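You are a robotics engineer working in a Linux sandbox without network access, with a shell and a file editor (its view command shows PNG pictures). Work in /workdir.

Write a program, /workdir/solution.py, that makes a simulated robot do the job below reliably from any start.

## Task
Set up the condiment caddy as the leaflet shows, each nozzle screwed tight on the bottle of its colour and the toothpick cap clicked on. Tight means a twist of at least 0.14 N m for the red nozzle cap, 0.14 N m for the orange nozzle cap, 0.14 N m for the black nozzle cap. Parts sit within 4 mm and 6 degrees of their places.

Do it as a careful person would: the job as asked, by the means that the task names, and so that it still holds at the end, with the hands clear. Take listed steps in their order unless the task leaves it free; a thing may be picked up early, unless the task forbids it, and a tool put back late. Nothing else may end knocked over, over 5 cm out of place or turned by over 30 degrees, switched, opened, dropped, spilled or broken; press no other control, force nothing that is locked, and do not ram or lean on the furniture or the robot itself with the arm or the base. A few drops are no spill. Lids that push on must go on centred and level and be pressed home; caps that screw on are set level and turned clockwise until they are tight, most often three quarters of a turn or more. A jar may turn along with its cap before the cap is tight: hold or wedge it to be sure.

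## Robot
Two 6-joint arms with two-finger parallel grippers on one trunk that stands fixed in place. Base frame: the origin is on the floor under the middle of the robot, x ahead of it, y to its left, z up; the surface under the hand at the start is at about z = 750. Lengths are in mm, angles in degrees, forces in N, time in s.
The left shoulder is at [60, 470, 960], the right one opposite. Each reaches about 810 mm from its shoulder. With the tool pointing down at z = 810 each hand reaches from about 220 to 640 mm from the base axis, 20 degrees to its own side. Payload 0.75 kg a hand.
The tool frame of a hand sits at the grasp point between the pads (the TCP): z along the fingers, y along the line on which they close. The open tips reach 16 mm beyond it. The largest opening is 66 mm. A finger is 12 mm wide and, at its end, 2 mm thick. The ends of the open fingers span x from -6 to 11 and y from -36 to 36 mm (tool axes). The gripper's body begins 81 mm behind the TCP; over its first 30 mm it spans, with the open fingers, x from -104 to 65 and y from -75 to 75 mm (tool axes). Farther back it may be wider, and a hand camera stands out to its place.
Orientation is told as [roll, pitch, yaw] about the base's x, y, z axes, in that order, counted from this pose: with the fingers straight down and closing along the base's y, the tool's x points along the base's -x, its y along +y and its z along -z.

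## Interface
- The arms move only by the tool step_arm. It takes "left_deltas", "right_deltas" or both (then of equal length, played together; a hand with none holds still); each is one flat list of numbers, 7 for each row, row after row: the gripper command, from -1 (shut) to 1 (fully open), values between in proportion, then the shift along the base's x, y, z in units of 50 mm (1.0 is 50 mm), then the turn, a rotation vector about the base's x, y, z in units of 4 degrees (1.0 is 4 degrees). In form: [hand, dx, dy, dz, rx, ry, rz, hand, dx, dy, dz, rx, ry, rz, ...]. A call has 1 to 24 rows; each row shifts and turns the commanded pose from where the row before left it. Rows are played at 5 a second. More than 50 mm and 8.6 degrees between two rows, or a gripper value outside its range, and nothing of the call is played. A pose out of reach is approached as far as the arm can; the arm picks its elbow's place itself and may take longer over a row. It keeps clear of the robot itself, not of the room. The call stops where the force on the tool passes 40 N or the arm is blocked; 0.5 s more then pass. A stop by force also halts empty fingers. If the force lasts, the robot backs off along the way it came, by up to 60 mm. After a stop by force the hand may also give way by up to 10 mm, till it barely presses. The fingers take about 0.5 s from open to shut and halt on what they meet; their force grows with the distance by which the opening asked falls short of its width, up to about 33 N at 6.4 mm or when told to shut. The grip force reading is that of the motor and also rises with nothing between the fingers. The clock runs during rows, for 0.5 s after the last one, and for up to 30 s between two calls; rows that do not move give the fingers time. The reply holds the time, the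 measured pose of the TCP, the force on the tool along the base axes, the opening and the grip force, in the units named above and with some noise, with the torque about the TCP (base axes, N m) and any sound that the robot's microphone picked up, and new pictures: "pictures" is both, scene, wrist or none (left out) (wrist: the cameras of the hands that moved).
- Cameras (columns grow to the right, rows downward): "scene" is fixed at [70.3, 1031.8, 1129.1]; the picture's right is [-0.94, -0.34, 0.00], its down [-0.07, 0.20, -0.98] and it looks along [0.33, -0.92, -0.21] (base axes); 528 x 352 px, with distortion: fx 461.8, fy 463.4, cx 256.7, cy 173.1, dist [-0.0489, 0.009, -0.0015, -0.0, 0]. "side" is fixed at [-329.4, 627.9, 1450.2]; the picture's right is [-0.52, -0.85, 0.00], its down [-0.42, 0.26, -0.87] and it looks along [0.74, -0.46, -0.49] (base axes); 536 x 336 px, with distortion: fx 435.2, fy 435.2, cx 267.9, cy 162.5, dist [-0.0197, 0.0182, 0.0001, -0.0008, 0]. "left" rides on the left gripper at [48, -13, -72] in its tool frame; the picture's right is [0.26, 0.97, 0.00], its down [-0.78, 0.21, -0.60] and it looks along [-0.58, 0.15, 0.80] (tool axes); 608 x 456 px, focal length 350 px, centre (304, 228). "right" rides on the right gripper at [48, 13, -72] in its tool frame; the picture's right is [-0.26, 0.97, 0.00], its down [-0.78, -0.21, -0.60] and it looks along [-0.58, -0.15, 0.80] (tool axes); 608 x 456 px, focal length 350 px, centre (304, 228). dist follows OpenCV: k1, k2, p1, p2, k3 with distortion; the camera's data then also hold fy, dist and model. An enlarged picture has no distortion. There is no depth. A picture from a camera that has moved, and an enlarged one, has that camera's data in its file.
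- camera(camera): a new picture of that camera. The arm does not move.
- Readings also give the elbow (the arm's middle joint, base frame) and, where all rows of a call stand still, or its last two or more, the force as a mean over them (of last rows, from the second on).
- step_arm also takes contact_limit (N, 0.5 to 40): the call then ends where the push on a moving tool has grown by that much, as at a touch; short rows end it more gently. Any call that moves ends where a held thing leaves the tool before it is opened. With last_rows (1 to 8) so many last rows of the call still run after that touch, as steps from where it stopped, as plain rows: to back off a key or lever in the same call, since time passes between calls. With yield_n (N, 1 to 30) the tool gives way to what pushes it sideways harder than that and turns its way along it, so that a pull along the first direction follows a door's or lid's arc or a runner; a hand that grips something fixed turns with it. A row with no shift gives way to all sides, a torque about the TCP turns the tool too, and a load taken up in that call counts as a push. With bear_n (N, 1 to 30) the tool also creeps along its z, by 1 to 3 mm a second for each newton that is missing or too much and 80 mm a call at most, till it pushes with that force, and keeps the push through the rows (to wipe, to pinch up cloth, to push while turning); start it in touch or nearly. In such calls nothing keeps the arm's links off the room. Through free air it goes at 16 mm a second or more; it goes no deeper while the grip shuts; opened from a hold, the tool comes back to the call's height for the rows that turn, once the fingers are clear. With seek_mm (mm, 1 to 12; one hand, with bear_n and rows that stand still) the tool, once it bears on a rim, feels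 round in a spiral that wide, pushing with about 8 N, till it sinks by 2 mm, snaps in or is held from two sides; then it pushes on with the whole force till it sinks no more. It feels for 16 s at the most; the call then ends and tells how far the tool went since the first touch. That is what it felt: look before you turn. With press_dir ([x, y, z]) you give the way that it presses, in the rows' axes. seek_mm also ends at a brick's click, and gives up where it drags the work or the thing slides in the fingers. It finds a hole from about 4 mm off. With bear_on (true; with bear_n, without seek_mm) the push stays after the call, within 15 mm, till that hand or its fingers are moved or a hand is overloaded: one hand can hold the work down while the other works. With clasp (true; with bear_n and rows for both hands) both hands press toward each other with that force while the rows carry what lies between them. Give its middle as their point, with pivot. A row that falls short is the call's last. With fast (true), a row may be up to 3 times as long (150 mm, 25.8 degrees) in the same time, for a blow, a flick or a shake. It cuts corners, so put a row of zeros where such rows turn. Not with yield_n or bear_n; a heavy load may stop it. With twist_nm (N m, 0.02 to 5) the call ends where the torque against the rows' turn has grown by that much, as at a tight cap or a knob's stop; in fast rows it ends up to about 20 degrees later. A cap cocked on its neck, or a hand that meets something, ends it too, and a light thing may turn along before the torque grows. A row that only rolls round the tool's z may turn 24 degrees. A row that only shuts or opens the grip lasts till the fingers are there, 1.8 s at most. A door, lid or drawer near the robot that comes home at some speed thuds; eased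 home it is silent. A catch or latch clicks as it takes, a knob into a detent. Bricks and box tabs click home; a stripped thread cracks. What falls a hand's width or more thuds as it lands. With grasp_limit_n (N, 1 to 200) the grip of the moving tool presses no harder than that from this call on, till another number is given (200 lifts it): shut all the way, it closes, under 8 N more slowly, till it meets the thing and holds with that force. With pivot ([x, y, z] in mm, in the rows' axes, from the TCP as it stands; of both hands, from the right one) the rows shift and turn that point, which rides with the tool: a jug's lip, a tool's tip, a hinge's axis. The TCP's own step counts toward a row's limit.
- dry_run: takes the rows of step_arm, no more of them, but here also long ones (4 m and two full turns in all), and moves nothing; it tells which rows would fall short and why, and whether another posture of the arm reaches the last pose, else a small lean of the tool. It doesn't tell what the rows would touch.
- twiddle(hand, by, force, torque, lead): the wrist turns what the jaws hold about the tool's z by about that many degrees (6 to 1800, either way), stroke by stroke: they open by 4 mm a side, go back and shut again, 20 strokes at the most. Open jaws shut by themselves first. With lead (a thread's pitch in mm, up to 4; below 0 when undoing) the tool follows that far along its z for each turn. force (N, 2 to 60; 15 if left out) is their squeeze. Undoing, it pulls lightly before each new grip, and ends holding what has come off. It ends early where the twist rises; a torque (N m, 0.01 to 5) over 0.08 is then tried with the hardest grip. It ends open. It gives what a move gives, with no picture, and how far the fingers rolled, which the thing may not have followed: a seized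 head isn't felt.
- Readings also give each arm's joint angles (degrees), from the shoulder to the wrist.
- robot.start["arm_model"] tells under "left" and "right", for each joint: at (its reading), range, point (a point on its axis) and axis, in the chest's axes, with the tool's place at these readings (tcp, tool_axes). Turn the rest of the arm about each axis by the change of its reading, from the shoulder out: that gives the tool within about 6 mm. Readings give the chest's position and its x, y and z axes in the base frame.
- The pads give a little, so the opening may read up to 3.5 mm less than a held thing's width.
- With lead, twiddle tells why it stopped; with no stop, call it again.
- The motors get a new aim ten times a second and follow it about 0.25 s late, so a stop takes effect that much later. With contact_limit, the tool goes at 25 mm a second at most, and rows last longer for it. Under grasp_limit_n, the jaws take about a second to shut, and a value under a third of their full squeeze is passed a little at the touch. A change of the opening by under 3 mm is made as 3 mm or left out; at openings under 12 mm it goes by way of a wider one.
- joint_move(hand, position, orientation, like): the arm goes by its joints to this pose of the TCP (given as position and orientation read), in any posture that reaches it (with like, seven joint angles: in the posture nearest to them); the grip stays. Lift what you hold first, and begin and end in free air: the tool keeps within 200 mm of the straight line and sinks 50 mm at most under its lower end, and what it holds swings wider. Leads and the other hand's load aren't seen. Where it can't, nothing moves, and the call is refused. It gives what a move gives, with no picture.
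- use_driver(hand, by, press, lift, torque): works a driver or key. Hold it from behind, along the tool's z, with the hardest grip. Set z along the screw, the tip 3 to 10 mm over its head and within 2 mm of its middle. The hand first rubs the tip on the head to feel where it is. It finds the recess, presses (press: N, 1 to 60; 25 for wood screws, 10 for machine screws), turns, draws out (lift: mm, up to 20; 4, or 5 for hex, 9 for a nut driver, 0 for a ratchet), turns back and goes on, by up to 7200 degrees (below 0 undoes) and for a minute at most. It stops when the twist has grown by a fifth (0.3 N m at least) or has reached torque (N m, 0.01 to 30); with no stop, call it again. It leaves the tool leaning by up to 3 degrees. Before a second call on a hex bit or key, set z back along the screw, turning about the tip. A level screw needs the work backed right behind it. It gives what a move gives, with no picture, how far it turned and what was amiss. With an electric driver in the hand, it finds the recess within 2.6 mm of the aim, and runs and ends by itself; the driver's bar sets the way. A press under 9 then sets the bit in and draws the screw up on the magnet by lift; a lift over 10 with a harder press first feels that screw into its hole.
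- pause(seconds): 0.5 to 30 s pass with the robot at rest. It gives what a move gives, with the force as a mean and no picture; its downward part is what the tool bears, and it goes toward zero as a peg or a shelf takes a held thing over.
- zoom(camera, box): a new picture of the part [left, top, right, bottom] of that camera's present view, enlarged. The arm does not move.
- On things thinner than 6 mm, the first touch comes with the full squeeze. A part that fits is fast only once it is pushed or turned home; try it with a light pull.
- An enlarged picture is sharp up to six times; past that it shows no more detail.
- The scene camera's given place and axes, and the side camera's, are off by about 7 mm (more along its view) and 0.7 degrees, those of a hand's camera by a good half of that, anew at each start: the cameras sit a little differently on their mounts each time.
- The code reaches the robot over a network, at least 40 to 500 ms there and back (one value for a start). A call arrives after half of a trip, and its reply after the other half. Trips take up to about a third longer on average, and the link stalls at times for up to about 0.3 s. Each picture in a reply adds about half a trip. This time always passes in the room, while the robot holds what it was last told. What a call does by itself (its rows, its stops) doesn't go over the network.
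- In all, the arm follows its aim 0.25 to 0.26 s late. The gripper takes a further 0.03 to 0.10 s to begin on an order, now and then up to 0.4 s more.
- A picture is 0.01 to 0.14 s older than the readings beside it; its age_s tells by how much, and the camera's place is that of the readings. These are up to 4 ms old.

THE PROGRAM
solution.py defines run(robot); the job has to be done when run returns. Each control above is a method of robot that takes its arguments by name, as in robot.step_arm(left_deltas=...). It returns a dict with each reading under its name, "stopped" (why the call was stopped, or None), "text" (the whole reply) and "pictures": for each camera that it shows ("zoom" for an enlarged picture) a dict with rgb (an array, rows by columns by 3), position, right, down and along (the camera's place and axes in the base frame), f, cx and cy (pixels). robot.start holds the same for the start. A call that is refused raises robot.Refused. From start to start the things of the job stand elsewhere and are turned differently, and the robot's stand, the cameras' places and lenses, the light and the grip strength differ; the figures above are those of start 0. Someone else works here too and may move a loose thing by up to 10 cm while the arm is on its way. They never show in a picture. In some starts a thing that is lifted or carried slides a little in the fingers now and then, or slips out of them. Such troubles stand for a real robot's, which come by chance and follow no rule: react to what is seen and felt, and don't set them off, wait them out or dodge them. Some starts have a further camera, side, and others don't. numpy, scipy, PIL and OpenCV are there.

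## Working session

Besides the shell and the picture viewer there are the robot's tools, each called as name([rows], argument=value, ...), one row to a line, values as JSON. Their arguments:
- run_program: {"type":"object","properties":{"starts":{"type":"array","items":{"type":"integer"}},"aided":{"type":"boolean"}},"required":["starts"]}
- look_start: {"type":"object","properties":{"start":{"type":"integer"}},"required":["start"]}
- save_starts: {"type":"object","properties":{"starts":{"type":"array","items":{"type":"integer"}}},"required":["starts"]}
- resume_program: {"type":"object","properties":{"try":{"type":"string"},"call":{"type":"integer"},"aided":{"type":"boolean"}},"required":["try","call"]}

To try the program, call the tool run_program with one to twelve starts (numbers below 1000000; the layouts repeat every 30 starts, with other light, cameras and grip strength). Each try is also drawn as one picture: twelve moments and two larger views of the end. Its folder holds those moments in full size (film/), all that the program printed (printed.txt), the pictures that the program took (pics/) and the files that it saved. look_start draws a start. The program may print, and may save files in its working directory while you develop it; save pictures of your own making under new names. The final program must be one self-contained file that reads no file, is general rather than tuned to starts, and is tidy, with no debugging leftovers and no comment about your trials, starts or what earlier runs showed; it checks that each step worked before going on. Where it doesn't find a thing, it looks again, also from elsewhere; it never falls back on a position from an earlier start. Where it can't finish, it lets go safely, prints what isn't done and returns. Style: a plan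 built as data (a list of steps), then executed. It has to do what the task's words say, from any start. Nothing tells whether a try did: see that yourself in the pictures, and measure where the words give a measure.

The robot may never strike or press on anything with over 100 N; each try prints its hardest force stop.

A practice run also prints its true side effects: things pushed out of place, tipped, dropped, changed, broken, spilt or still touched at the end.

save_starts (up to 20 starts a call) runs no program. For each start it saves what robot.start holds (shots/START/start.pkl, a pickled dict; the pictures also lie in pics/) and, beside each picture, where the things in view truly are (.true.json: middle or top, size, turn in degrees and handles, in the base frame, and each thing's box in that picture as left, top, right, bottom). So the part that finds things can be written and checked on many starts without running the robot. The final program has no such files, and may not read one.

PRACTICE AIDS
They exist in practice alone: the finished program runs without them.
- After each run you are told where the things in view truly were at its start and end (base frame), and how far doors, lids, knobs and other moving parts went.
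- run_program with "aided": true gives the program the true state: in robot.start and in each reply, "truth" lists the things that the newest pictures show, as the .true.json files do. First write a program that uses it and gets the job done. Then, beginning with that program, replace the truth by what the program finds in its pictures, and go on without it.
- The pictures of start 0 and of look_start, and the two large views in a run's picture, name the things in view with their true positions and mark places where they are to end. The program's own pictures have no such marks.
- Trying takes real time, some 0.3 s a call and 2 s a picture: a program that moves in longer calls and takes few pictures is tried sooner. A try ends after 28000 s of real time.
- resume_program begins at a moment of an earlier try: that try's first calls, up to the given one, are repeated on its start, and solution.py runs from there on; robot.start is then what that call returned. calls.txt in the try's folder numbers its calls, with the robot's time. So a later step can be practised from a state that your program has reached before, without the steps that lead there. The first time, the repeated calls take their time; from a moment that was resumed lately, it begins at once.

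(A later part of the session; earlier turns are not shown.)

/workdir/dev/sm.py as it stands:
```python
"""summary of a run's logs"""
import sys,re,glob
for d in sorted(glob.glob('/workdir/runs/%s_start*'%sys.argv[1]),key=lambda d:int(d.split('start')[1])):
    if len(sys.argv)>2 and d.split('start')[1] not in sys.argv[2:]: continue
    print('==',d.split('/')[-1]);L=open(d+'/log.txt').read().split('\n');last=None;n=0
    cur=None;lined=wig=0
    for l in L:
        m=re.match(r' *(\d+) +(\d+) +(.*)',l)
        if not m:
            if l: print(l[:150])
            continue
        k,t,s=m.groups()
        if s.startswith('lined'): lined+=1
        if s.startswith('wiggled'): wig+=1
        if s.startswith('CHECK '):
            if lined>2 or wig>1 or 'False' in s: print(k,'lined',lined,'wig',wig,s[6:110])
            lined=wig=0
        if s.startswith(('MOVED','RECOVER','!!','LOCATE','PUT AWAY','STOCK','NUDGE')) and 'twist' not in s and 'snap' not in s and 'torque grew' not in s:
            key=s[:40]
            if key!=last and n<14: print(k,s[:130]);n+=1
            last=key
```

run_program(starts=[3,7,8,29,16,12,13,15,1,6,11,18], aided=true)

```text
start 3: the program ran to its end; ended at 1847 s after 976 calls; force stops 0; side effects: none; picture: runs/032_start3/film.png
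truly, at the start (base frame, mm): condiment caddy middle [525.0, -104.0, 767.0], turned 98.0 degrees; handle board middle [677.0, 192.0, 813.0], turned -122.0 degrees; table number middle [635.0, 219.0, 793.0], turned -122.0 degrees; chilli sauce bottle middle [441.0, 143.0, 810.0], turned 65.0 degrees; tomato sauce bottle middle [321.0, 210.0, 810.0], turned -90.0 degrees; soy sauce bottle middle [509.0, 351.0, 810.0], turned 92.0 degrees; relish pot middle [588.0, -314.0, 776.0], turned 32.0 degrees; pot lid middle [364.0, -348.0, 763.0], turned -167.0 degrees; chopstick cup middle [463.0, -298.0, 795.0], turned 133.0 degrees; chopstick bundle middle [368.0, -153.0, 763.0], turned 178.0 degrees; toothpick jar middle [296.0, -231.0, 781.0], turned -31.0 degrees; tissue box middle [451.0, -456.0, 781.0], turned -150.0 degrees; red nozzle cap middle [396.0, 209.0, 762.0], turned -55.0 degrees; orange nozzle cap middle [387.0, -12.0, 762.0], turned 9.0 degrees; black nozzle cap middle [526.0, 140.0, 762.0], turned 139.0 degrees; toothpick jar cap middle [482.0, -372.0, 757.0], turned 152.0 degrees
truly, at the end (base frame, mm): condiment caddy middle [525.0, -105.0, 767.0], turned 98.0 degrees; handle board middle [255.0, 362.0, 756.0], turned -135.0 degrees; table number middle [633.0, 216.0, 793.0], turned -123.0 degrees; chilli sauce bottle middle [582.0, -195.0, 818.0], turned 96.0 degrees; tomato sauce bottle middle [573.0, -132.0, 818.0], turned -84.0 degrees; soy sauce bottle middle [564.0, -65.0, 818.0], turned 96.0 degrees; relish pot middle [496.0, -202.0, 784.0], turned 41.0 degrees; pot lid middle [495.0, -202.0, 817.0], turned -139.0 degrees; chopstick cup middle [484.0, -126.0, 803.0], turned 157.0 degrees; chopstick bundle middle [483.0, -126.0, 862.0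], turned 52.0 degrees; toothpick jar middle [554.0, -1.0, 789.0], turned 52.0 degrees; tissue box middle [471.0, -33.0, 789.0], turned 98.0 degrees; red nozzle cap middle [582.0, -195.0, 888.0], turned 171.0 degrees; orange nozzle cap middle [573.0, -132.0, 888.0], turned 178.0 degrees; black nozzle cap middle [564.0, -65.0, 888.0], turned -101.0 degrees; toothpick jar cap middle [554.0, -1.0, 819.0], turned -79.0 degrees
Trouble: the lid is not where it should be.
Trouble: the handle is not where it should be.
Trouble: the left arm was stopped: out of reach.
Trouble: the handle is not to be found.
Trouble: the handle is not to be found.
Trouble: the handle is not to be found.
Trouble: the handle is not to be found.
Trouble: the handle is not to be found.
                                  ^^^^^^^^^^^^^^^^^^^^^^^^^^^^^^^
RuntimeError: dev abort

976 calls 1847 s sim 2982 s real 217 s cpu

start 7: the program ran to its end; ended at 1434 s after 788 calls; force stops 0; side effects: none; picture: runs/032_start7/film.png
truly, at the start (base frame, mm): condiment caddy middle [586.0, -138.0, 767.0], turned -92.0 degrees; handle board middle [708.0, 163.0, 813.0], turned -112.0 degrees; table number middle [662.0, 182.0, 793.0], turned -112.0 degrees; chilli sauce bottle middle [408.0, 312.0, 810.0], turned -67.0 degrees; tomato sauce bottle middle [489.0, 244.0, 810.0], turned 178.0 degrees; soy sauce bottle middle [594.0, 48.0, 810.0], turned 35.0 degrees; relish pot middle [532.0, -335.0, 776.0], turned 99.0 degrees; pot lid middle [419.0, -372.0, 763.0], turned -24.0 degrees; chopstick cup middle [539.0, -473.0, 795.0], turned -122.0 degrees; chopstick bundle middle [433.0, -141.0, 763.0], turned 159.0 degrees; toothpick jar middle [742.0, -373.0, 781.0], turned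 -118.0 degrees; tissue box middle [400.0, -493.0, 781.0], turned -55.0 degrees; red nozzle cap middle [577.0, 285.0, 762.0], turned -1.0 degrees; orange nozzle cap middle [450.0, 93.0, 762.0], turned -12.0 degrees; black nozzle cap middle [473.0, 177.0, 762.0], turned 95.0 degrees; toothpick jar cap middle [756.0, -438.0, 757.0], turned -127.0 degrees
truly, at the end (base frame, mm): condiment caddy middle [586.0, -138.0, 767.0], turned -92.0 degrees; handle board middle [585.0, -137.0, 813.0], turned -92.0 degrees; table number middle [585.0, -136.0, 889.0], turned -91.0 degrees; chilli sauce bottle middle [545.0, -37.0, 818.0], turned -3.0 degrees; tomato sauce bottle middle [542.0, -104.0, 818.0], turned 87.0 degrees; soy sauce bottle middle [540.0, -170.0, 818.0], turned 89.0 degrees; relish pot middle [633.0, -47.0, 784.0], turned -158.0 degrees; pot lid middle [633.0, -46.0, 817.0], turned 80.0 degrees; chopstick cup middle [629.0, -123.0, 803.0], turned -48.0 degrees; chopstick bundle middle [629.0, -123.0, 862.0], turned -154.0 degrees; toothpick jar middle [539.0, -235.0, 789.0], turned -87.0 degrees; tissue box middle [627.0, -218.0, 789.0], turned 89.0 degrees; red nozzle cap middle [545.0, -37.0, 888.0], turned -106.0 degrees; orange nozzle cap middle [542.0, -104.0, 888.0], turned -172.0 degrees; black nozzle cap middle [540.0, -170.0, 888.0], turned -141.0 degrees; toothpick jar cap middle [539.0, -235.0, 819.0], turned -54.0 degrees
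Trouble: the jar is not where it should be.
Trouble: the handle is not where it should be.
788 calls 1434 s sim 2516 s real 192 s cpu

start 8: the program ran to its end; ended at 1248 s after 606 calls; force stops 0; side effects: none; picture: runs/032_start8/film.png
truly, at the start (base frame, mm): condiment caddy middle [429.0, -99.0, 767.0], turned -93.0 degrees; handle board middle [515.0, 234.0, 813.0], turned -112.0 degrees; table number middle [469.0, 252.0, 793.0], turned -112.0 degrees; chilli sauce bottle middle [650.0, 124.0, 810.0], turned 47.0 degrees; tomato sauce bottle middle [334.0, 249.0, 810.0], turned -59.0 degrees; soy sauce bottle middle [250.0, 221.0, 810.0], turned -96.0 degrees; relish pot middle [455.0, -349.0, 776.0], turned -101.0 degrees; pot lid middle [351.0, -328.0, 763.0], turned -5.0 degrees; chopstick cup middle [259.0, -306.0, 795.0], turned -31.0 degrees; chopstick bundle middle [275.0, -126.0, 763.0], turned -173.0 degrees; toothpick jar middle [231.0, -436.0, 781.0], turned -46.0 degrees; tissue box middle [559.0, -446.0, 781.0], turned -101.0 degrees; red nozzle cap middle [326.0, 323.0, 762.0], turned -93.0 degrees; orange nozzle cap middle [364.0, 172.0, 762.0], turned 169.0 degrees; black nozzle cap middle [479.0, 92.0, 762.0], turned -169.0 degrees; toothpick jar cap middle [560.0, -228.0, 757.0], turned -133.0 degrees
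truly, at the end (base frame, mm): condiment caddy middle [429.0, -99.0, 767.0], turned -93.0 degrees; handle board middle [429.0, -98.0, 813.0], turned 87.0 degrees; table number middle [429.0, -99.0, 889.0], turned 87.0 degrees; chilli sauce bottle middle [389.0, 3.0, 818.0], turned -2.0 degrees; tomato sauce bottle middle [386.0, -63.0, 818.0], turned 88.0 degrees; soy sauce bottle middle [383.0, -130.0, 818.0], turned 88.0 degrees; relish pot middle [478.0, -10.0, 784.0], turned -119.0 degrees; pot lid middle [479.0, -10.0, 817.0], turned -53.0 degrees; chopstick cup middle [473.0, -84.0, 803.0], turned -35.0 degrees; chopstick bundle middle [474.0, -85.0, 862.0], turned -153.0 degrees; toothpick jar middle [380.0, -195.0, 789.0], turned -19.0 degrees; tissue box middle [469.0, -180.0, 789.0], turned -92.0 degrees; red nozzle cap middle [389.0, 3.0, 888.0], turned 26.0 degrees; orange nozzle cap middle [386.0, -63.0, 888.0], turned -61.0 degrees; black nozzle cap middle [383.0, -130.0, 888.0], turned -29.0 degrees; toothpick jar cap middle [380.0, -195.0, 819.0], turned -105.0 degrees
606 calls 1248 s sim 2135 s real 139 s cpu

start 29: the program ran to its end; ended at 1559 s after 740 calls; force stops 0; side effects: none; picture: runs/032_start29/film.png
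truly, at the start (base frame, mm): condiment caddy middle [428.0, -158.0, 767.0], turned -83.0 degrees; handle board middle [634.0, 96.0, 813.0], turned -89.0 degrees; table number middle [584.0, 96.0, 793.0], turned -89.0 degrees; chilli sauce bottle middle [382.0, 46.0, 810.0], turned -22.0 degrees; tomato sauce bottle middle [310.0, 140.0, 810.0], turned 47.0 degrees; soy sauce bottle middle [613.0, -70.0, 810.0], turned -1.0 degrees; relish pot middle [488.0, -408.0, 776.0], turned -59.0 degrees; pot lid middle [494.0, -551.0, 763.0], turned 138.0 degrees; chopstick cup middle [326.0, -540.0, 795.0], turned -155.0 degrees; chopstick bundle middle [288.0, -199.0, 763.0], turned 173.0 degrees; toothpick jar middle [246.0, -493.0, 781.0], turned -172.0 degrees; tissue box middle [336.0, -370.0, 781.0], turned 79.0 degrees; red nozzle cap middle [282.0, 221.0, 762.0], turned -160.0 degrees; orange nozzle cap middle [241.0, 16.0, 762.0], turned 180.0 degrees; black nozzle cap middle [296.0, -66.0, 762.0], turned -78.0 degrees; toothpick jar cap middle [255.0, -383.0, 757.0], turned 141.0 degrees
truly, at the end (base frame, mm): condiment caddy middle [428.0, -158.0, 767.0], turned -83.0 degrees; handle board middle [428.0, -157.0, 813.0], turned -83.0 degrees; table number middle [428.0, -157.0, 889.0], turned -83.0 degrees; chilli sauce bottle middle [373.0, -64.0, 818.0], turned -84.0 degrees; tomato sauce bottle middle [381.0, -130.0, 818.0], turned -82.0 degrees; soy sauce bottle middle [389.0, -196.0, 818.0], turned -81.0 degrees; relish pot middle [460.0, -61.0, 784.0], turned -20.0 degrees; pot lid middle [461.0, -60.0, 817.0], turned -170.0 degrees; chopstick cup middle [470.0, -135.0, 803.0], turned -101.0 degrees; chopstick bundle middle [471.0, -138.0, 862.0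], turned -129.0 degrees; toothpick jar middle [396.0, -260.0, 789.0], turned -122.0 degrees; tissue box middle [483.0, -228.0, 789.0], turned 97.0 degrees; red nozzle cap middle [373.0, -64.0, 888.0], turned -98.0 degrees; orange nozzle cap middle [381.0, -130.0, 888.0], turned -21.0 degrees; black nozzle cap middle [389.0, -196.0, 888.0], turned -23.0 degrees; toothpick jar cap middle [396.0, -260.0, 819.0], turned 71.0 degrees
Trouble: the pot is not where it should be.
Trouble: the pot is not where it should be.
740 calls 1559 s sim 2619 s real 209 s cpu

start 16: the program ran to its end; ended at 1301 s after 689 calls; force stops 0; side effects: none; picture: runs/032_start16/film.png
truly, at the start (base frame, mm): condiment caddy middle [463.0, -61.0, 767.0], turned 90.0 degrees; handle board middle [688.0, 301.0, 813.0], turned -93.0 degrees; table number middle [638.0, 304.0, 793.0], turned -93.0 degrees; chilli sauce bottle middle [587.0, 152.0, 810.0], turned 125.0 degrees; tomato sauce bottle middle [339.0, 370.0, 810.0], turned 100.0 degrees; soy sauce bottle middle [486.0, 136.0, 810.0], turned -54.0 degrees; relish pot middle [541.0, -259.0, 776.0], turned 123.0 degrees; pot lid middle [634.0, -82.0, 763.0], turned -96.0 degrees; chopstick cup middle [434.0, -358.0, 795.0], turned -106.0 degrees; chopstick bundle middle [310.0, 0.0, 763.0], turned 177.0 degrees; toothpick jar middle [622.0, -259.0, 781.0], turned -129.0 degrees; tissue box middle [331.0, -309.0, 781.0], turned 106.0 degrees; red nozzle cap middle [503.0, 278.0, 762.0], turned 163.0 degrees; orange nozzle cap middle [434.0, 354.0, 762.0], turned -74.0 degrees; black nozzle cap middle [402.0, 183.0, 762.0], turned 1.0 degrees; toothpick jar cap middle [310.0, -175.0, 757.0], turned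 84.0 degrees
truly, at the end (base frame, mm): condiment caddy middle [463.0, -61.0, 767.0], turned 90.0 degrees; handle board middle [462.0, -61.0, 813.0], turned -90.0 degrees; table number middle [463.0, -61.0, 889.0], turned -90.0 degrees; chilli sauce bottle middle [507.0, -161.0, 818.0], turned 1.0 degrees; tomato sauce bottle middle [506.0, -94.0, 818.0], turned -92.0 degrees; soy sauce bottle middle [507.0, -29.0, 818.0], turned -180.0 degrees; relish pot middle [419.0, -154.0, 784.0], turned 139.0 degrees; pot lid middle [419.0, -155.0, 817.0], turned -155.0 degrees; chopstick cup middle [419.0, -76.0, 803.0], turned -74.0 degrees; chopstick bundle middle [419.0, -77.0, 862.0], turned 48.0 degrees; toothpick jar middle [506.0, 37.0, 789.0], turned -98.0 degrees; tissue box middle [419.0, 17.0, 789.0], turned -90.0 degrees; red nozzle cap middle [507.0, -161.0, 888.0], turned 76.0 degrees; orange nozzle cap middle [506.0, -94.0, 888.0], turned -27.0 degrees; black nozzle cap middle [507.0, -29.0, 888.0], turned -85.0 degrees; toothpick jar cap middle [506.0, 37.0, 819.0], turned 110.0 degrees
Trouble: the rack is not where it should be.
689 calls 1300 s sim 2308 s real 143 s cpu

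start 12: the program ran to its end; ended at 1174 s after 644 calls; force stops 0; side effects: none; picture: runs/032_start12/film.png
truly, at the start (base frame, mm): condiment caddy middle [497.0, -47.0, 767.0], turned 1.0 degrees; handle board middle [640.0, 284.0, 813.0], turned -88.0 degrees; table number middle [590.0, 283.0, 793.0], turned -88.0 degrees; chilli sauce bottle middle [311.0, 119.0, 810.0], turned -47.0 degrees; tomato sauce bottle middle [411.0, 382.0, 810.0], turned 132.0 degrees; soy sauce bottle middle [623.0, 97.0, 810.0], turned 135.0 degrees; relish pot middle [463.0, -402.0, 776.0], turned 170.0 degrees; pot lid middle [431.0, -183.0, 763.0], turned -15.0 degrees; chopstick cup middle [553.0, -296.0, 795.0], turned -39.0 degrees; chopstick bundle middle [309.0, -30.0, 763.0], turned -172.0 degrees; toothpick jar middle [426.0, -299.0, 781.0], turned 70.0 degrees; tissue box middle [355.0, -401.0, 781.0], turned 9.0 degrees; red nozzle cap middle [290.0, 208.0, 762.0], turned 95.0 degrees; orange nozzle cap middle [469.0, 289.0, 762.0], turned -62.0 degrees; black nozzle cap middle [425.0, 92.0, 762.0], turned 144.0 degrees; toothpick jar cap middle [299.0, -181.0, 757.0], turned 28.0 degrees
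truly, at the end (base frame, mm): condiment caddy middle [497.0, -47.0, 767.0], turned 1.0 degrees; handle board middle [498.0, -47.0, 813.0], turned -179.0 degrees; table number middle [498.0, -48.0, 889.0], turned 1.0 degrees; chilli sauce bottle middle [399.0, -92.0, 818.0], turned -91.0 degrees; tomato sauce bottle middle [466.0, -91.0, 818.0], turned 90.0 degrees; soy sauce bottle middle [530.0, -91.0, 818.0], turned -2.0 degrees; relish pot middle [406.0, -3.0, 784.0], turned -145.0 degrees; pot lid middle [407.0, -4.0, 817.0], turned 2.0 degrees; chopstick cup middle [480.0, -1.0, 803.0], turned -10.0 degrees; chopstick bundle middle [482.0, -3.0, 862.0], turned -15.0 degrees; toothpick jar middle [597.0, -88.0, 789.0], turned 160.0 degrees; tissue box middle [573.0, -3.0, 789.0], turned -179.0 degrees; red nozzle cap middle [399.0, -92.0, 888.0], turned -123.0 degrees; orange nozzle cap middle [466.0, -91.0, 888.0], turned -120.0 degrees; black nozzle cap middle [530.0, -91.0, 888.0], turned -62.0 degrees; toothpick jar cap middle [597.0, -88.0, 819.0], turned -32.0 degrees
Trouble: something holds the left hand back.
644 calls 1174 s sim 1977 s real 115 s cpu

start 13: the program ran to its end; ended at 1358 s after 830 calls; force stops 0; side effects: none; picture: runs/032_start13/film.png
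truly, at the start (base frame, mm): condiment caddy middle [547.0, -69.0, 767.0], turned 67.0 degrees; handle board middle [679.0, 198.0, 813.0], turned -69.0 degrees; table number middle [633.0, 180.0, 793.0], turned -69.0 degrees; chilli sauce bottle middle [516.0, 182.0, 810.0], turned 89.0 degrees; tomato sauce bottle middle [502.0, 270.0, 810.0], turned -61.0 degrees; soy sauce bottle middle [471.0, 355.0, 810.0], turned -21.0 degrees; relish pot middle [688.0, -281.0, 776.0], turned 93.0 degrees; pot lid middle [556.0, -285.0, 763.0], turned -137.0 degrees; chopstick cup middle [460.0, -416.0, 795.0], turned -15.0 degrees; chopstick bundle middle [350.0, -147.0, 763.0], turned -168.0 degrees; toothpick jar middle [680.0, -369.0, 781.0], turned 60.0 degrees; tissue box middle [373.0, -390.0, 781.0], turned -148.0 degrees; red nozzle cap middle [416.0, 227.0, 762.0], turned 159.0 degrees; orange nozzle cap middle [372.0, 25.0, 762.0], turned -89.0 degrees; black nozzle cap middle [456.0, 151.0, 762.0], turned -76.0 degrees; toothpick jar cap middle [427.0, -263.0, 757.0], turned 100.0 degrees
truly, at the end (base frame, mm): condiment caddy middle [547.0, -69.0, 767.0], turned 67.0 degrees; handle board middle [547.0, -69.0, 813.0], turned -113.0 degrees; table number middle [548.0, -68.0, 889.0], turned -112.0 degrees; chilli sauce bottle middle [548.0, -178.0, 818.0], turned 67.0 degrees; tomato sauce bottle middle [574.0, -116.0, 818.0], turned -24.0 degrees; soy sauce bottle middle [600.0, -55.0, 818.0], turned -24.0 degrees; relish pot middle [472.0, -137.0, 784.0], turned 84.0 degrees; pot lid middle [473.0, -137.0, 817.0], turned -117.0 degrees; chopstick cup middle [500.0, -67.0, 803.0], turned 21.0 degrees; chopstick bundle middle [498.0, -66.0, 862.0],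 turned 67.0 degrees; toothpick jar middle [627.0, 5.0, 789.0], turned 154.0 degrees; tissue box middle [538.0, 20.0, 789.0], turned -113.0 degrees; red nozzle cap middle [548.0, -178.0, 888.0], turned -153.0 degrees; orange nozzle cap middle [574.0, -116.0, 888.0], turned -10.0 degrees; black nozzle cap middle [600.0, -55.0, 888.0], turned 154.0 degrees; toothpick jar cap middle [627.0, 5.0, 819.0], turned -133.0 degrees
830 calls 1358 s sim 2504 s real 132 s cpu

start 15: the program ran to its end; ended at 1247 s after 647 calls; force stops 0; side effects: none; picture: runs/032_start15/film.png
truly, at the start (base frame, mm): condiment caddy middle [453.0, 32.0, 767.0], turned 2.0 degrees; handle board middle [615.0, 284.0, 813.0], turned -61.0 degrees; table number middle [572.0, 259.0, 793.0], turned -61.0 degrees; chilli sauce bottle middle [643.0, 125.0, 810.0], turned 121.0 degrees; tomato sauce bottle middle [421.0, 181.0, 810.0], turned -75.0 degrees; soy sauce bottle middle [407.0, -104.0, 810.0], turned -77.0 degrees; relish pot middle [539.0, -305.0, 776.0], turned 162.0 degrees; pot lid middle [451.0, -311.0, 763.0], turned 27.0 degrees; chopstick cup middle [547.0, -100.0, 795.0], turned -13.0 degrees; chopstick bundle middle [272.0, -26.0, 763.0], turned 179.0 degrees; toothpick jar middle [498.0, -189.0, 781.0], turned 79.0 degrees; tissue box middle [352.0, -283.0, 781.0], turned 164.0 degrees; red nozzle cap middle [364.0, 271.0, 762.0], turned -16.0 degrees; orange nozzle cap middle [390.0, 373.0, 762.0], turned 57.0 degrees; black nozzle cap middle [273.0, 234.0, 762.0], turned -157.0 degrees; toothpick jar cap middle [274.0, -384.0, 757.0], turned 50.0 degrees
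truly, at the end (base frame, mm): condiment caddy middle [453.0, 32.0, 767.0], turned 2.0 degrees; handle board middle [452.0, 32.0, 813.0], turned 2.0 degrees; table number middle [453.0, 32.0, 889.0], turned 2.0 degrees; chilli sauce bottle middle [356.0, -17.0, 818.0], turned -180.0 degrees; tomato sauce bottle middle [421.0, -15.0, 818.0], turned -179.0 degrees; soy sauce bottle middle [487.0, -11.0, 818.0], turned -1.0 degrees; relish pot middle [360.0, 73.0, 784.0], turned -153.0 degrees; pot lid middle [361.0, 74.0, 817.0], turned 120.0 degrees; chopstick cup middle [436.0, 75.0, 803.0], turned 3.0 degrees; chopstick bundle middle [437.0, 75.0, 862.0], turned -29.0 degrees; toothpick jar middle [554.0, -9.0, 789.0], turned 139.0 degrees; tissue box middle [530.0, 79.0, 789.0], turned 2.0 degrees; red nozzle cap middle [356.0, -17.0, 888.0], turned 20.0 degrees; orange nozzle cap middle [421.0, -15.0, 888.0], turned -102.0 degrees; black nozzle cap middle [487.0, -11.0, 888.0], turned -102.0 degrees; toothpick jar cap middle [554.0, -9.0, 819.0], turned -131.0 degrees
647 calls 1247 s sim 2210 s real 167 s cpu

start 1: the program ran to its end; ended at 1259 s after 636 calls; force stops 0; side effects: none; picture: runs/032_start1/film.png
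truly, at the start (base frame, mm): condiment caddy middle [469.0, -65.0, 767.0], turned -86.0 degrees; handle board middle [473.0, 223.0, 813.0], turned -66.0 degrees; table number middle [428.0, 202.0, 793.0], turned -66.0 degrees; chilli sauce bottle middle [674.0, 263.0, 810.0], turned 64.0 degrees; tomato sauce bottle middle [270.0, 92.0, 810.0], turned -28.0 degrees; soy sauce bottle middle [607.0, -42.0, 810.0], turned 118.0 degrees; relish pot middle [317.0, -232.0, 776.0], turned 100.0 degrees; pot lid middle [396.0, -394.0, 763.0], turned -166.0 degrees; chopstick cup middle [653.0, -405.0, 795.0], turned 86.0 degrees; chopstick bundle middle [325.0, -58.0, 763.0], turned 178.0 degrees; toothpick jar middle [572.0, -283.0, 781.0], turned 99.0 degrees; tissue box middle [440.0, -297.0, 781.0], turned -57.0 degrees; red nozzle cap middle [333.0, 353.0, 762.0], turned 166.0 degrees; orange nozzle cap middle [310.0, 185.0, 762.0], turned -90.0 degrees; black nozzle cap middle [597.0, 355.0, 762.0], turned 164.0 degrees; toothpick jar cap middle [315.0, -395.0, 757.0], turned -164.0 degrees
truly, at the end (base frame, mm): condiment caddy middle [469.0, -65.0, 767.0], turned -86.0 degrees; handle board middle [469.0, -64.0, 813.0], turned 94.0 degrees; table number middle [469.0, -65.0, 889.0], turned -86.0 degrees; chilli sauce bottle middle [417.0, 32.0, 818.0], turned 4.0 degrees; tomato sauce bottle middle [421.0, -36.0, 818.0], turned 4.0 degrees; soy sauce bottle middle [428.0, -102.0, 818.0], turned 94.0 degrees; relish pot middle [505.0, 31.0, 784.0], turned -166.0 degrees; pot lid middle [505.0, 32.0, 817.0], turned -43.0 degrees; chopstick cup middle [511.0, -45.0, 803.0], turned 124.0 degrees; chopstick bundle middle [513.0, -44.0, 862.0], turned -145.0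 degrees; toothpick jar middle [433.0, -167.0, 789.0], turned 117.0 degrees; tissue box middle [517.0, -140.0, 789.0], turned 94.0 degrees; red nozzle cap middle [417.0, 32.0, 888.0], turned 24.0 degrees; orange nozzle cap middle [421.0, -36.0, 888.0], turned -8.0 degrees; black nozzle cap middle [428.0, -102.0, 888.0], turned -19.0 degrees; toothpick jar cap middle [433.0, -167.0, 819.0], turned -115.0 degrees
636 calls 1259 s sim 2142 s real 148 s cpu

start 6: the program ran to its end; ended at 1273 s after 758 calls; force stops 0; side effects: none; picture: runs/032_start6/film.png
truly, at the start (base frame, mm): condiment caddy middle [460.0, -237.0, 767.0], turned 1.0 degrees; handle board middle [639.0, 140.0, 813.0], turned -78.0 degrees; table number middle [590.0, 129.0, 793.0], turned -78.0 degrees; chilli sauce bottle middle [249.0, 229.0, 810.0], turned 25.0 degrees; tomato sauce bottle middle [530.0, -92.0, 810.0], turned -39.0 degrees; soy sauce bottle middle [577.0, -6.0, 810.0], turned 124.0 degrees; relish pot middle [507.0, -497.0, 776.0], turned 44.0 degrees; pot lid middle [256.0, -180.0, 763.0], turned 80.0 degrees; chopstick cup middle [270.0, -357.0, 795.0], turned -65.0 degrees; chopstick bundle middle [297.0, -4.0, 763.0], turned 163.0 degrees; toothpick jar middle [633.0, -406.0, 781.0], turned 152.0 degrees; tissue box middle [249.0, -461.0, 781.0], turned -137.0 degrees; red nozzle cap middle [501.0, 139.0, 762.0], turned -18.0 degrees; orange nozzle cap middle [570.0, 268.0, 762.0], turned 25.0 degrees; black nozzle cap middle [403.0, 281.0, 762.0], turned -13.0 degrees; toothpick jar cap middle [425.0, -103.0, 757.0], turned 131.0 degrees
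truly, at the end (base frame, mm): condiment caddy middle [460.0, -237.0, 767.0], turned 1.0 degrees; handle board middle [460.0, -237.0, 813.0], turned 1.0 degrees; table number middle [461.0, -236.0, 889.0], turned -179.0 degrees; chilli sauce bottle middle [362.0, -282.0, 818.0], turned -1.0 degrees; tomato sauce bottle middle [427.0, -281.0, 818.0], turned -91.0 degrees; soy sauce bottle middle [495.0, -281.0, 818.0], turned 3.0 degrees; relish pot middle [368.0, -195.0, 784.0], turned 89.0 degrees; pot lid middle [368.0, -195.0, 817.0], turned 95.0 degrees; chopstick cup middle [445.0, -193.0, 803.0], turned -67.0 degrees; chopstick bundle middle [444.0, -194.0, 862.0], turned 19.0 degrees; toothpick jar middle [559.0, -280.0, 789.0], turned 168.0 degrees; tissue box middle [538.0, -192.0, 789.0], turned 1.0 degrees; red nozzle cap middle [362.0, -282.0, 888.0], turned -179.0 degrees; orange nozzle cap middle [427.0, -281.0, 888.0], turned -137.0 degrees; black nozzle cap middle [495.0, -281.0, 888.0], turned -146.0 degrees; toothpick jar cap middle [559.0, -280.0, 819.0], turned 57.0 degrees
Trouble: the right hand has no room.
Trouble: the chopsticks is not where it should be.
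758 calls 1273 s sim 2328 s real 168 s cpu

start 11: the program ran to its end; ended at 1160 s after 622 calls; force stops 0; side effects: cd picks cap is still touched; picture: runs/032_start11/film.png
truly, at the start (base frame, mm): condiment caddy middle [504.0, -15.0, 767.0], turned 89.0 degrees; handle board middle [551.0, 251.0, 813.0], turned -102.0 degrees; table number middle [502.0, 261.0, 793.0], turned -102.0 degrees; chilli sauce bottle middle [639.0, 137.0, 810.0], turned -164.0 degrees; tomato sauce bottle middle [385.0, 216.0, 810.0], turned -27.0 degrees; soy sauce bottle middle [344.0, 87.0, 810.0], turned 135.0 degrees; relish pot middle [349.0, -35.0, 776.0], turned -64.0 degrees; pot lid middle [557.0, -340.0, 763.0], turned -49.0 degrees; chopstick cup middle [364.0, -271.0, 795.0], turned 45.0 degrees; chopstick bundle middle [251.0, -9.0, 763.0], turned 168.0 degrees; toothpick jar middle [237.0, -399.0, 781.0], turned -43.0 degrees; tissue box middle [346.0, -188.0, 781.0], turned 157.0 degrees; red nozzle cap middle [349.0, 307.0, 762.0], turned 110.0 degrees; orange nozzle cap middle [304.0, 220.0, 762.0], turned 99.0 degrees; black nozzle cap middle [424.0, 360.0, 762.0], turned 53.0 degrees; toothpick jar cap middle [460.0, -239.0, 757.0], turned -11.0 degrees
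truly, at the end (base frame, mm): condiment caddy middle [503.0, -15.0, 767.0], turned 88.0 degrees; handle board middle [551.0, 251.0, 813.0], turned -102.0 degrees; table number middle [502.0, 261.0, 793.0], turned -102.0 degrees; chilli sauce bottle middle [543.0, -115.0, 818.0], turned 87.0 degrees; tomato sauce bottle middle [547.0, -49.0, 818.0], turned -4.0 degrees; soy sauce bottle middle [548.0, 17.0, 818.0], turned 87.0 degrees; relish pot middle [455.0, -107.0, 784.0], turned -81.0 degrees; pot lid middle [456.0, -106.0, 817.0], turned -20.0 degrees; chopstick cup middle [459.0, -31.0, 803.0], turned 59.0 degrees; chopstick bundle middle [251.0, -9.0, 763.0], turned 168.0 degrees; toothpick jar middle [549.0, 83.0, 789.0], turned 15.0 degrees; tissue box middle [461.0, 63.0, 789.0], turned -93.0 degrees; red nozzle cap middle [543.0, -115.0, 888.0], turned -123.0 degrees; orange nozzle cap middle [547.0, -49.0, 888.0], turned -58.0 degrees; black nozzle cap middle [548.0, 17.0, 888.0], turned -20.0 degrees; toothpick jar cap middle [465.0, -238.0, 796.0], turned -12.0 degrees
Trouble: the jar cap cannot be carried on as it is held.
Trouble: the jar cap cannot be carried on as it is held.
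Trouble: the jar cap cannot be carried on as it is held.
Trouble: the jar cap cannot be carried on as it is held.
Trouble: the jar cap cannot be carried on as it is held.
Trouble: the jar cap cannot be carried on as it is held.
Trouble: no place is found to leave the jar cap.
Trouble: no place is found to leave the jar cap.
                                  ^^^^^^^^^^^^^^^^^^^^^^^^^^^^^^^
RuntimeError: dev abort

622 calls 1160 s sim 2044 s real 129 s cpu

start 18: the program ran to its end; ended at 1215 s after 646 calls; force stops 0; side effects: none; picture: runs/032_start18/film.png
truly, at the start (base frame, mm): condiment caddy middle [409.0, -12.0, 767.0], turned -93.0 degrees; handle board middle [532.0, 204.0, 813.0], turned -95.0 degrees; table number middle [482.0, 208.0, 793.0], turned -95.0 degrees; chilli sauce bottle middle [628.0, 173.0, 810.0], turned -25.0 degrees; tomato sauce bottle middle [262.0, 319.0, 810.0], turned 138.0 degrees; soy sauce bottle middle [424.0, 337.0, 810.0], turned 177.0 degrees; relish pot middle [445.0, -277.0, 776.0], turned 84.0 degrees; pot lid middle [338.0, -324.0, 763.0], turned 115.0 degrees; chopstick cup middle [597.0, -45.0, 795.0], turned -63.0 degrees; chopstick bundle middle [270.0, -19.0, 763.0], turned -180.0 degrees; toothpick jar middle [431.0, -405.0, 781.0], turned 101.0 degrees; tissue box middle [561.0, -424.0, 781.0], turned 112.0 degrees; red nozzle cap middle [265.0, 393.0, 762.0], turned -128.0 degrees; orange nozzle cap middle [423.0, 409.0, 762.0], turned 177.0 degrees; black nozzle cap middle [340.0, 164.0, 762.0], turned 6.0 degrees; toothpick jar cap middle [571.0, -214.0, 757.0], turned -2.0 degrees
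truly, at the end (base frame, mm): condiment caddy middle [409.0, -12.0, 767.0], turned -93.0 degrees; handle board middle [409.0, -12.0, 813.0], turned -93.0 degrees; table number middle [410.0, -12.0, 889.0], turned -93.0 degrees; chilli sauce bottle middle [370.0, 89.0, 818.0], turned -91.0 degrees; tomato sauce bottle middle [368.0, 24.0, 818.0], turned 86.0 degrees; soy sauce bottle middle [363.0, -44.0, 818.0], turned 86.0 degrees; relish pot middle [458.0, 77.0, 784.0], turned 36.0 degrees; pot lid middle [458.0, 78.0, 817.0], turned 67.0 degrees; chopstick cup middle [453.0, 1.0, 803.0], turned -52.0 degrees; chopstick bundle middle [454.0, 0.0, 862.0], turned -169.0 degrees; toothpick jar middle [360.0, -110.0, 789.0], turned 143.0 degrees; tissue box middle [450.0, -92.0, 789.0], turned -93.0 degrees; red nozzle cap middle [370.0, 89.0, 888.0], turned -75.0 degrees; orange nozzle cap middle [368.0, 24.0, 888.0], turned 30.0 degrees; black nozzle cap middle [363.0, -44.0, 888.0], turned -138.0 degrees; toothpick jar cap middle [360.0, -110.0, 819.0], turned 26.0 degrees
Trouble: the chopsticks is not where it should be.
646 calls 1214 s sim 2098 s real 161 s cpu
```

```bash
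cd /workdir; python3 dev/sm.py 032 | grep -v "^  \|^Trace" | cut -c1-150
```

```text
== 032_start1
583 lined 2 wig 0 chopsticks False [4. 0. 0.] true off seat [-3.8 -2.4  1. ] tilt 0.0 yaw -176.0
== 032_start3
128 MOVED lid [364.0, -348.0, 763.0] 0 -> [386.0, -404.0, 763.0] 0
129 RECOVER the lid is not where it should be False
133 LOCATE lid
214 lined 4 wig 1 jar True [1.3 0.  0. ] true off seat [-0.7  0.1  0. ] tilt 0.0 yaw -47.0
345 MOVED black nozzle [565.0, -64.0, 888.0] 0 -> [561.0, -67.0, 889.0] 1
608 MOVED handle [678.0, 192.0, 813.0] 0 -> [659.0, 192.0, 814.0] 1
608 MOVED card [635.0, 219.0, 793.0] 0 -> [627.0, 231.0, 795.0] 1
629 !! stopped in row 8 (left hand): the held thing left the tool; the commanded pose is now the measured one []
629 RECOVER the handle is not where it should be False
631 LOCATE handle
646 !!  ["left hand out of reach, approached as far as the arm can: row 20 (row 20: the arm would meet the robot's body;"]
646 RECOVER the left arm was stopped: out of reach False
649 LOCATE handle
699 RECOVER the handle is not to be found False
701 LOCATE handle
RuntimeError: dev abort
== 032_start6
587 lined 4 wig 0 jar cap True [ 1.1 -1.   0. ] true off seat [ 0.  0. -1.] tilt 0.0 yaw -111.0
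639 RECOVER the right hand has no room False
685 lined 4 wig 3 card True [1.  0.  0.3] true off seat [1. 1. 0.] tilt 0.0 yaw 0.0
689 MOVED chopsticks [297.0, -4.0, 763.0] 90 -> [243.0, -47.0, 763.0] 90
690 RECOVER the chopsticks is not where it should be False
694 LOCATE chopsticks
== 032_start7
178 MOVED jar [742.0, -373.0, 781.0] 0 -> [689.0, -370.0, 781.0] 0
179 RECOVER the jar is not where it should be False
183 LOCATE jar
350 MOVED red nozzle [545.0, -37.0, 888.0] 0 -> [541.0, -40.0, 890.0] 2
585 MOVED handle [708.0, 163.0, 813.0] 0 -> [695.0, 184.0, 814.0] 1
585 MOVED card [662.0, 182.0, 793.0] 0 -> [647.0, 169.0, 795.0] 1
591 RECOVER the handle is not where it should be False
594 LOCATE handle
719 lined 2 wig 0 chopsticks False [3.1 0.  0. ] true off seat [1.3 2.9 1. ] tilt 0.0 yaw -14.0
== 032_start8
213 lined 2 wig 2 orange bottle True [1.4 0.  0.4] true off seat [-0.7 -0.8  0. ] tilt 0.0 yaw 0.0
== 032_start11
215 lined 4 wig 2 black bottle True [0.7 0.  0.4] true off seat [-0.2 -0.4  0. ] tilt 0.0 yaw -1.0
261 lined 2 wig 3 orange bottle True [1.1 0.  0.2] true off seat [-1.3  1.4  0. ] tilt 0.0 yaw 0.0
390 MOVED orange nozzle [546.0, -49.0, 888.0] 0 -> [543.0, -53.0, 890.0] 2
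393 MOVED orange nozzle [543.0, -53.0, 890.0] 2 -> [547.0, -49.0, 888.0] 0
615 RECOVER the jar cap cannot be carried on as it is held False
621 PUT AWAY
621 RECOVER no place is found to leave the jar cap False
622 PUT AWAY
RuntimeError: dev abort
== 032_start12
370 MOVED black nozzle [525.0, -89.0, 894.0] 3 -> [531.0, -91.0, 893.0] 0
551 lined 4 wig 5 handle True [1.2 0.  0.2] true off seat [ 1. -0.  0.] tilt 0.0 yaw 0.0
571 RECOVER something holds the left hand back False
589 lined 3 wig 1 card True [0.9 0.  0.5] true off seat [0. 1. 0.] tilt 0.0 yaw 0.0
== 032_start13
711 lined 4 wig 3 handle True [0.8 0.  0.4] true off seat [ 0.4 -0.9  0. ] tilt 0.0 yaw 0.0
774 lined 4 wig 4 card True [2.6 0.  0.7] true off seat [-1.3  0.5  0. ] tilt 0.0 yaw 1.0
== 032_start15
356 MOVED black nozzle [488.0, -10.0, 888.0] 0 -> [485.0, -15.0, 889.0] 2
== 032_start16
541 RECOVER the rack is not where it should be False
553 MOVED handle [688.0, 301.0, 813.0] 0 -> [701.0, 300.0, 813.0] 0
553 MOVED card [638.0, 304.0, 793.0] 0 -> [649.0, 293.0, 793.0] 6
591 lined 4 wig 3 handle True [0.9 0.  0.2] true off seat [-1.  0.  0.] tilt 0.0 yaw 0.0
628 lined 2 wig 3 card True [0.6 0.  0.3] true off seat [0. 1. 0.] tilt 0.0 yaw 0.0
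== 032_start18
580 MOVED chopsticks [270.0, -19.0, 763.0] 90 -> [214.0, -65.0, 763.0] 90
581 RECOVER the chopsticks is not where it should be False
585 LOCATE chopsticks
== 032_start29
64 MOVED pot [488.0, -408.0, 776.0] 0 -> [479.0, -461.0, 777.0] 2
65 RECOVER the pot is not where it should be False
69 LOCATE pot
81 !! stopped in row 6 (right hand): the held thing left the tool; the commanded pose is now the measured one []
81 RECOVER the pot is not where it should be False
85 LOCATE pot
550 MOVED handle [635.0, 98.0, 813.0] 0 -> [621.0, 113.0, 813.0] 0
550 MOVED card [586.0, 95.0, 793.0] 0 -> [571.0, 109.0, 793.0] 0
612 lined 4 wig 3 handle True [1.1 0.  0.1] true off seat [-1.   0.1  0. ] tilt 0.0 yaw 0.0
685 lined 2 wig 0 chopsticks False [3.9 0.  0. ] true off seat [1.5 2.4 1. ] tilt 0.0 yaw 64.0
```

```bash
cd /workdir; sed -n '/^ 608 /,/^ 650 /p' runs/032_start3/log.txt | cut -c1-190 | head -40; echo; awk '$1>=606 && $1<=616' runs/032_start11/log.txt | cut -c1-190; echo; awk '$1>=533 && $1<=556' runs/032_start16/log.txt | cut -c1-190;  echo; awk '$1>=585 && $1<=606' runs/032_start7/log.txt | cut -c1-190
```

```text
 608  1027     MOVED handle [678.0, 192.0, 813.0] 0 -> [659.0, 192.0, 814.0] 1
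 608  1027     MOVED card [635.0, 219.0, 793.0] 0 -> [627.0, 231.0, 795.0] 1
 608  1027   let go miss [-0.4  0.5  0.3] F [-11.3, 4.0, 2.8] M [0.01, -0.37, 0.09] op 40.7
 612  1031   v164 rack 0.49/160 d [ 0.8 -0.2  0.2] [-0.  -0.   0.6] err None
 612  1031  SLID [1.1 0.5 0. ] home 38
 612  1031  PLAN handle 4.9 L tilt 50 z101 x45 w12 op 32 at [654. 200. 758.] lean 0 seat L tilt 50 z101 x45 w12 op 15 at [526. -99. 758.] lean 0 0s
 615  1038  v165 handle 0.53/147 0.43/192 0.47/128 d [ 1.2  0.5 -0.1] [-0.9 -0.7 -1.1] err [ 2.5 -0.8 -0.1]
 617  1041  v166 handle 0.60/215 0.35/247 0.43/184 d [-1.3  0.8 -0.2] [0.1 0.4 1.1] err [ 1.2  0.  -0.2]
 624  1050  settled [-1.6 -0.3 -0.9]
 625  1051  shut handle miss [-0.9 -0.5 -0.8] F [-14.5, 13.0, 1.8] M [-0.03, 0.05, -0.02] op 11.5
 627  1053  v167 held handle True 0.75/141 False d [-0.1 -0.2 -0.3] [-0.3  0.1 -0.2] err [0.7 0.1 0.1] op 11.5
 627  1053  ONWARD handle seat L tilt 50 z101 x45 w12 op 21 at [526. -99. 758.] lean 0 1.8 0s
 629  1064    !! stopped in row 8 (left hand): the held thing left the tool; the commanded pose is now the measured one []
 629  1064   send raised the handle is not where it should be
 629  1064  play raised the handle is not where it should be
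 629  1064   RECOVER the handle is not where it should be False
 631  1066  LOCATE handle
 640  1088   recognise handle False False true [210.0, 354.0, 816.0]
 646  1110     !!  ["left hand out of reach, approached as far as the arm can: row 20 (row 20: the arm would meet the robot's body;"]
 646  1110  locate raised the left arm was stopped: out of reach
 646  1110   RECOVER the left arm was stopped: out of reach False
 649  1113  LOCATE handle
 660  1141   recognise handle False False true [211.0, 354.0, 815.0]
 671  1169   recognise handle False False true [212.0, 354.0, 815.0]
 699  1229   recognise handle False False true [215.0, 354.0, 814.0]
 699  1229  locate raised the handle is not to be found
 699  1229   RECOVER the handle is not to be found False
 701  1240  LOCATE handle
 713  1266   recognise handle False False true [216.0, 354.0, 813.0]
 724  1294   recognise handle False False true [217.0, 355.0, 813.0]
 752  1351   recognise handle False False true [219.0, 355.0, 812.0]
 752  1351  locate raised the handle is not to be found
 752  1351   RECOVER the handle is not to be found False
 754  1362  LOCATE handle
 765  1384   recognise handle False False true [220.0, 355.0, 812.0]
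 775  1411   recognise handle False False true [221.0, 355.0, 811.0]
 803  1470   recognise handle False False true [224.0, 355.0, 810.0]
 803  1470  locate raised the handle is not to be found
 803  1470   RECOVER the handle is not to be found False
 805  1482  LOCATE handle

 607  1123  v157 jar cap 0.88/55 d [ 0.2  0.2 -0.6] [ 0.  0. -0.] err [ 1.6  0.1 -0.1]
 612  1131  settled [ 0.9 -0.9 -0.6]
 613  1133  shut jar cap miss [ 0.7 -1.  -1.1] F [4.2, 2.8, 4.0] M [-0.28, 0.25, -0.01] op 36.6
 615  1135  v158 held jar cap True 0.90/43 False d [0.2 0.2 0.8] [ 0.5 -0.5 -0. ] err [ 2.  -0.3 -0.5] op 36.6
 615  1135  plan_onward raised the jar cap cannot be carried on as it is held
 615  1135   RECOVER the jar cap cannot be carried on as it is held False
 616  1139  plan_onward raised the jar cap cannot be carried on as it is held
 616  1139   RECOVER the jar cap cannot be carried on as it is held False

 533   990  lowered -0.5 True h 0.7 miss [-0.7 -0.1  1.2] F [1.2, -0.5, 3.3] M [0.13, 0.23, -0.02] op 36.8
 534   990   v144 held jar cap True 0.90/48 False d [ 0.2  0.  -0.1] [0.1 0.1 0. ] err [-0.2  0.3 -1. ] op 36.8
 534   990   v144 jar 0.88/13 d [-0.5  0.3  0. ] [ 0. -0.  0.] err [-0.1  0.7  0. ]
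 534   990  lined [0.5 1.  0.2] true off seat [0. 0. 2.] tilt 0.0 yaw -152.0
 535   992     !!  ['heard: snap']
 535   992   play 25 miss [-0.7  0.9 -3.2] F [7.5, -6.3, 9.0] M [0.09, -0.05, 0.03] op 36.8
 535   992  pressed True miss [-0.7  0.9 -3.2] F [7.5, -6.3, 9.0] M [0.09, -0.05, 0.03] op 36.8
 535   992  let go miss [-0.7  0.9 -3.2] F [7.5, -6.3, 9.0] M [0.09, -0.05, 0.03] op 36.8
 539   996   v145 jar 0.84/10 d [-1.  1. -0.] [-0.  0.  0.] err [ 0.4  1.4 -0. ]
 539   996   v145 jar cap 0.93/58 d [-0.7  0.6 -0.5] [ 0.6 -0.  -0. ] err [ 0.7  1.  -0.5]
 539   996  CHECK jar cap True [ 0.9 -1.   0. ] true off seat [ 0.  0. -1.] tilt 0.0 yaw -152.0
 539   996  CHECKPOINT 
 539   996  SLIDE [685. 308.] [665. 321.] 20
 541  1000   v146 rack 0.29/153 0.34/169 d [-6.1  0.1  3.1] [-0.2  0.  -0.2] err None
 541  1000  slide_rack raised the rack is not where it should be
 541  1000   RECOVER the rack is not where it should be False
 545  1006  PLAN handle 10.3 L tilt 60 z101 x45 w12 op 32 at [697. 310. 758.] lean 0 seat L tilt 60 z101 x45 w12 op 21 at [463. -58. 758.] lean 0 1s
 547  1012  v147 handle 0.46/206 0.38/213 0.34/231 d [-0.7 -0.2 -0.1] [-0.1 -0.3  0.3] err [ 2.2  0.  -0.1]
 549  1015  v148 handle 0.55/226 0.50/211 0.45/231 d [ 0.  -0.2 -0.4] [-0.1 -0.3  0. ] err [ 2.2 -0.2 -0.4]
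 552  1020  settled [ 0.7  1.2 -0.1]
 553  1021    MOVED handle [688.0, 301.0, 813.0] 0 -> [701.0, 300.0, 813.0] 0
 553  1021    MOVED card [638.0, 304.0, 793.0] 0 -> [649.0, 293.0, 793.0] 6
 553  1021  shut handle miss [ 0.6  0.1 -1.6] F [11.7, 2.2, 1.3] M [0.09, 0.15, -0.18] op 11.8
 555  1023  v149 held handle True 0.54/160 0.54 d [-0.   0.2 -0.2] [ 1.5 -0.1  0.2] err [ 1.4  0.5 -1.7] op 11.8
 555  1023  ONWARD handle seat L tilt 61 z101 x45 w12 op 21 at [463. -58. 758.] lean 0 2.0 0s

 585  1032     MOVED handle [708.0, 163.0, 813.0] 0 -> [695.0, 184.0, 814.0] 1
 585  1032     MOVED card [662.0, 182.0, 793.0] 0 -> [647.0, 169.0, 795.0] 1
 585  1032   let go miss [ 0.4 -1.  -0.8] F [-12.8, 10.2, 3.9] M [-0.32, -0.08, -0.12] op 41.0
 589  1035   v158 rack 0.32/155 d [-0.3 -0.6  1.1] [ 0.  0. -1.] err None
 589  1035  SLID [-0.1 -2.4  0. ] home 63
 589  1035  PLAN handle 6.2 L tilt 50 z101 x45 w12 op 32 at [690. 187. 758.] lean 0 hands R tilt 30 z101 x-45 w12 op 32 at [400.  18. 861.] lean 10 0s
 591  1041  v159 handle 0.40/126 0.32/108 0.27/142 0.40/125 0.36/117 0.35/156 d [-0.5 -1.2  0.5] [-0.1 -0.4  0. ] err [ 2.1 -0.5  0.5]
 591  1041   RECOVER the handle is not where it should be False
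 594  1046  LOCATE handle
 601  1061   recognise handle True [691. 186. 813.] true [694.0, 185.0, 813.0]
 601  1061  PLAN handle 6.2 L tilt 50 z101 x45 w12 op 32 at [691. 186. 758.] lean 0 hands R tilt 30 z101 x-45 w12 op 32 at [400.  18. 861.] lean 10 0s
 604  1076  v163 handle 0.42/132 0.33/115 0.28/152 0.42/131 0.35/143 0.43/148 d [-1.6  0.1  0.9] [-0.2 -0.3 -0.5] err [ 1.9 -0.2  0.9]
 606  1079  v164 handle 0.46/160 0.44/145 0.33/183 d [-1.7 -0.4  0.2] [ 0.1 -0.2 -0.5] err [ 1.8 -0.8  0.2]
```

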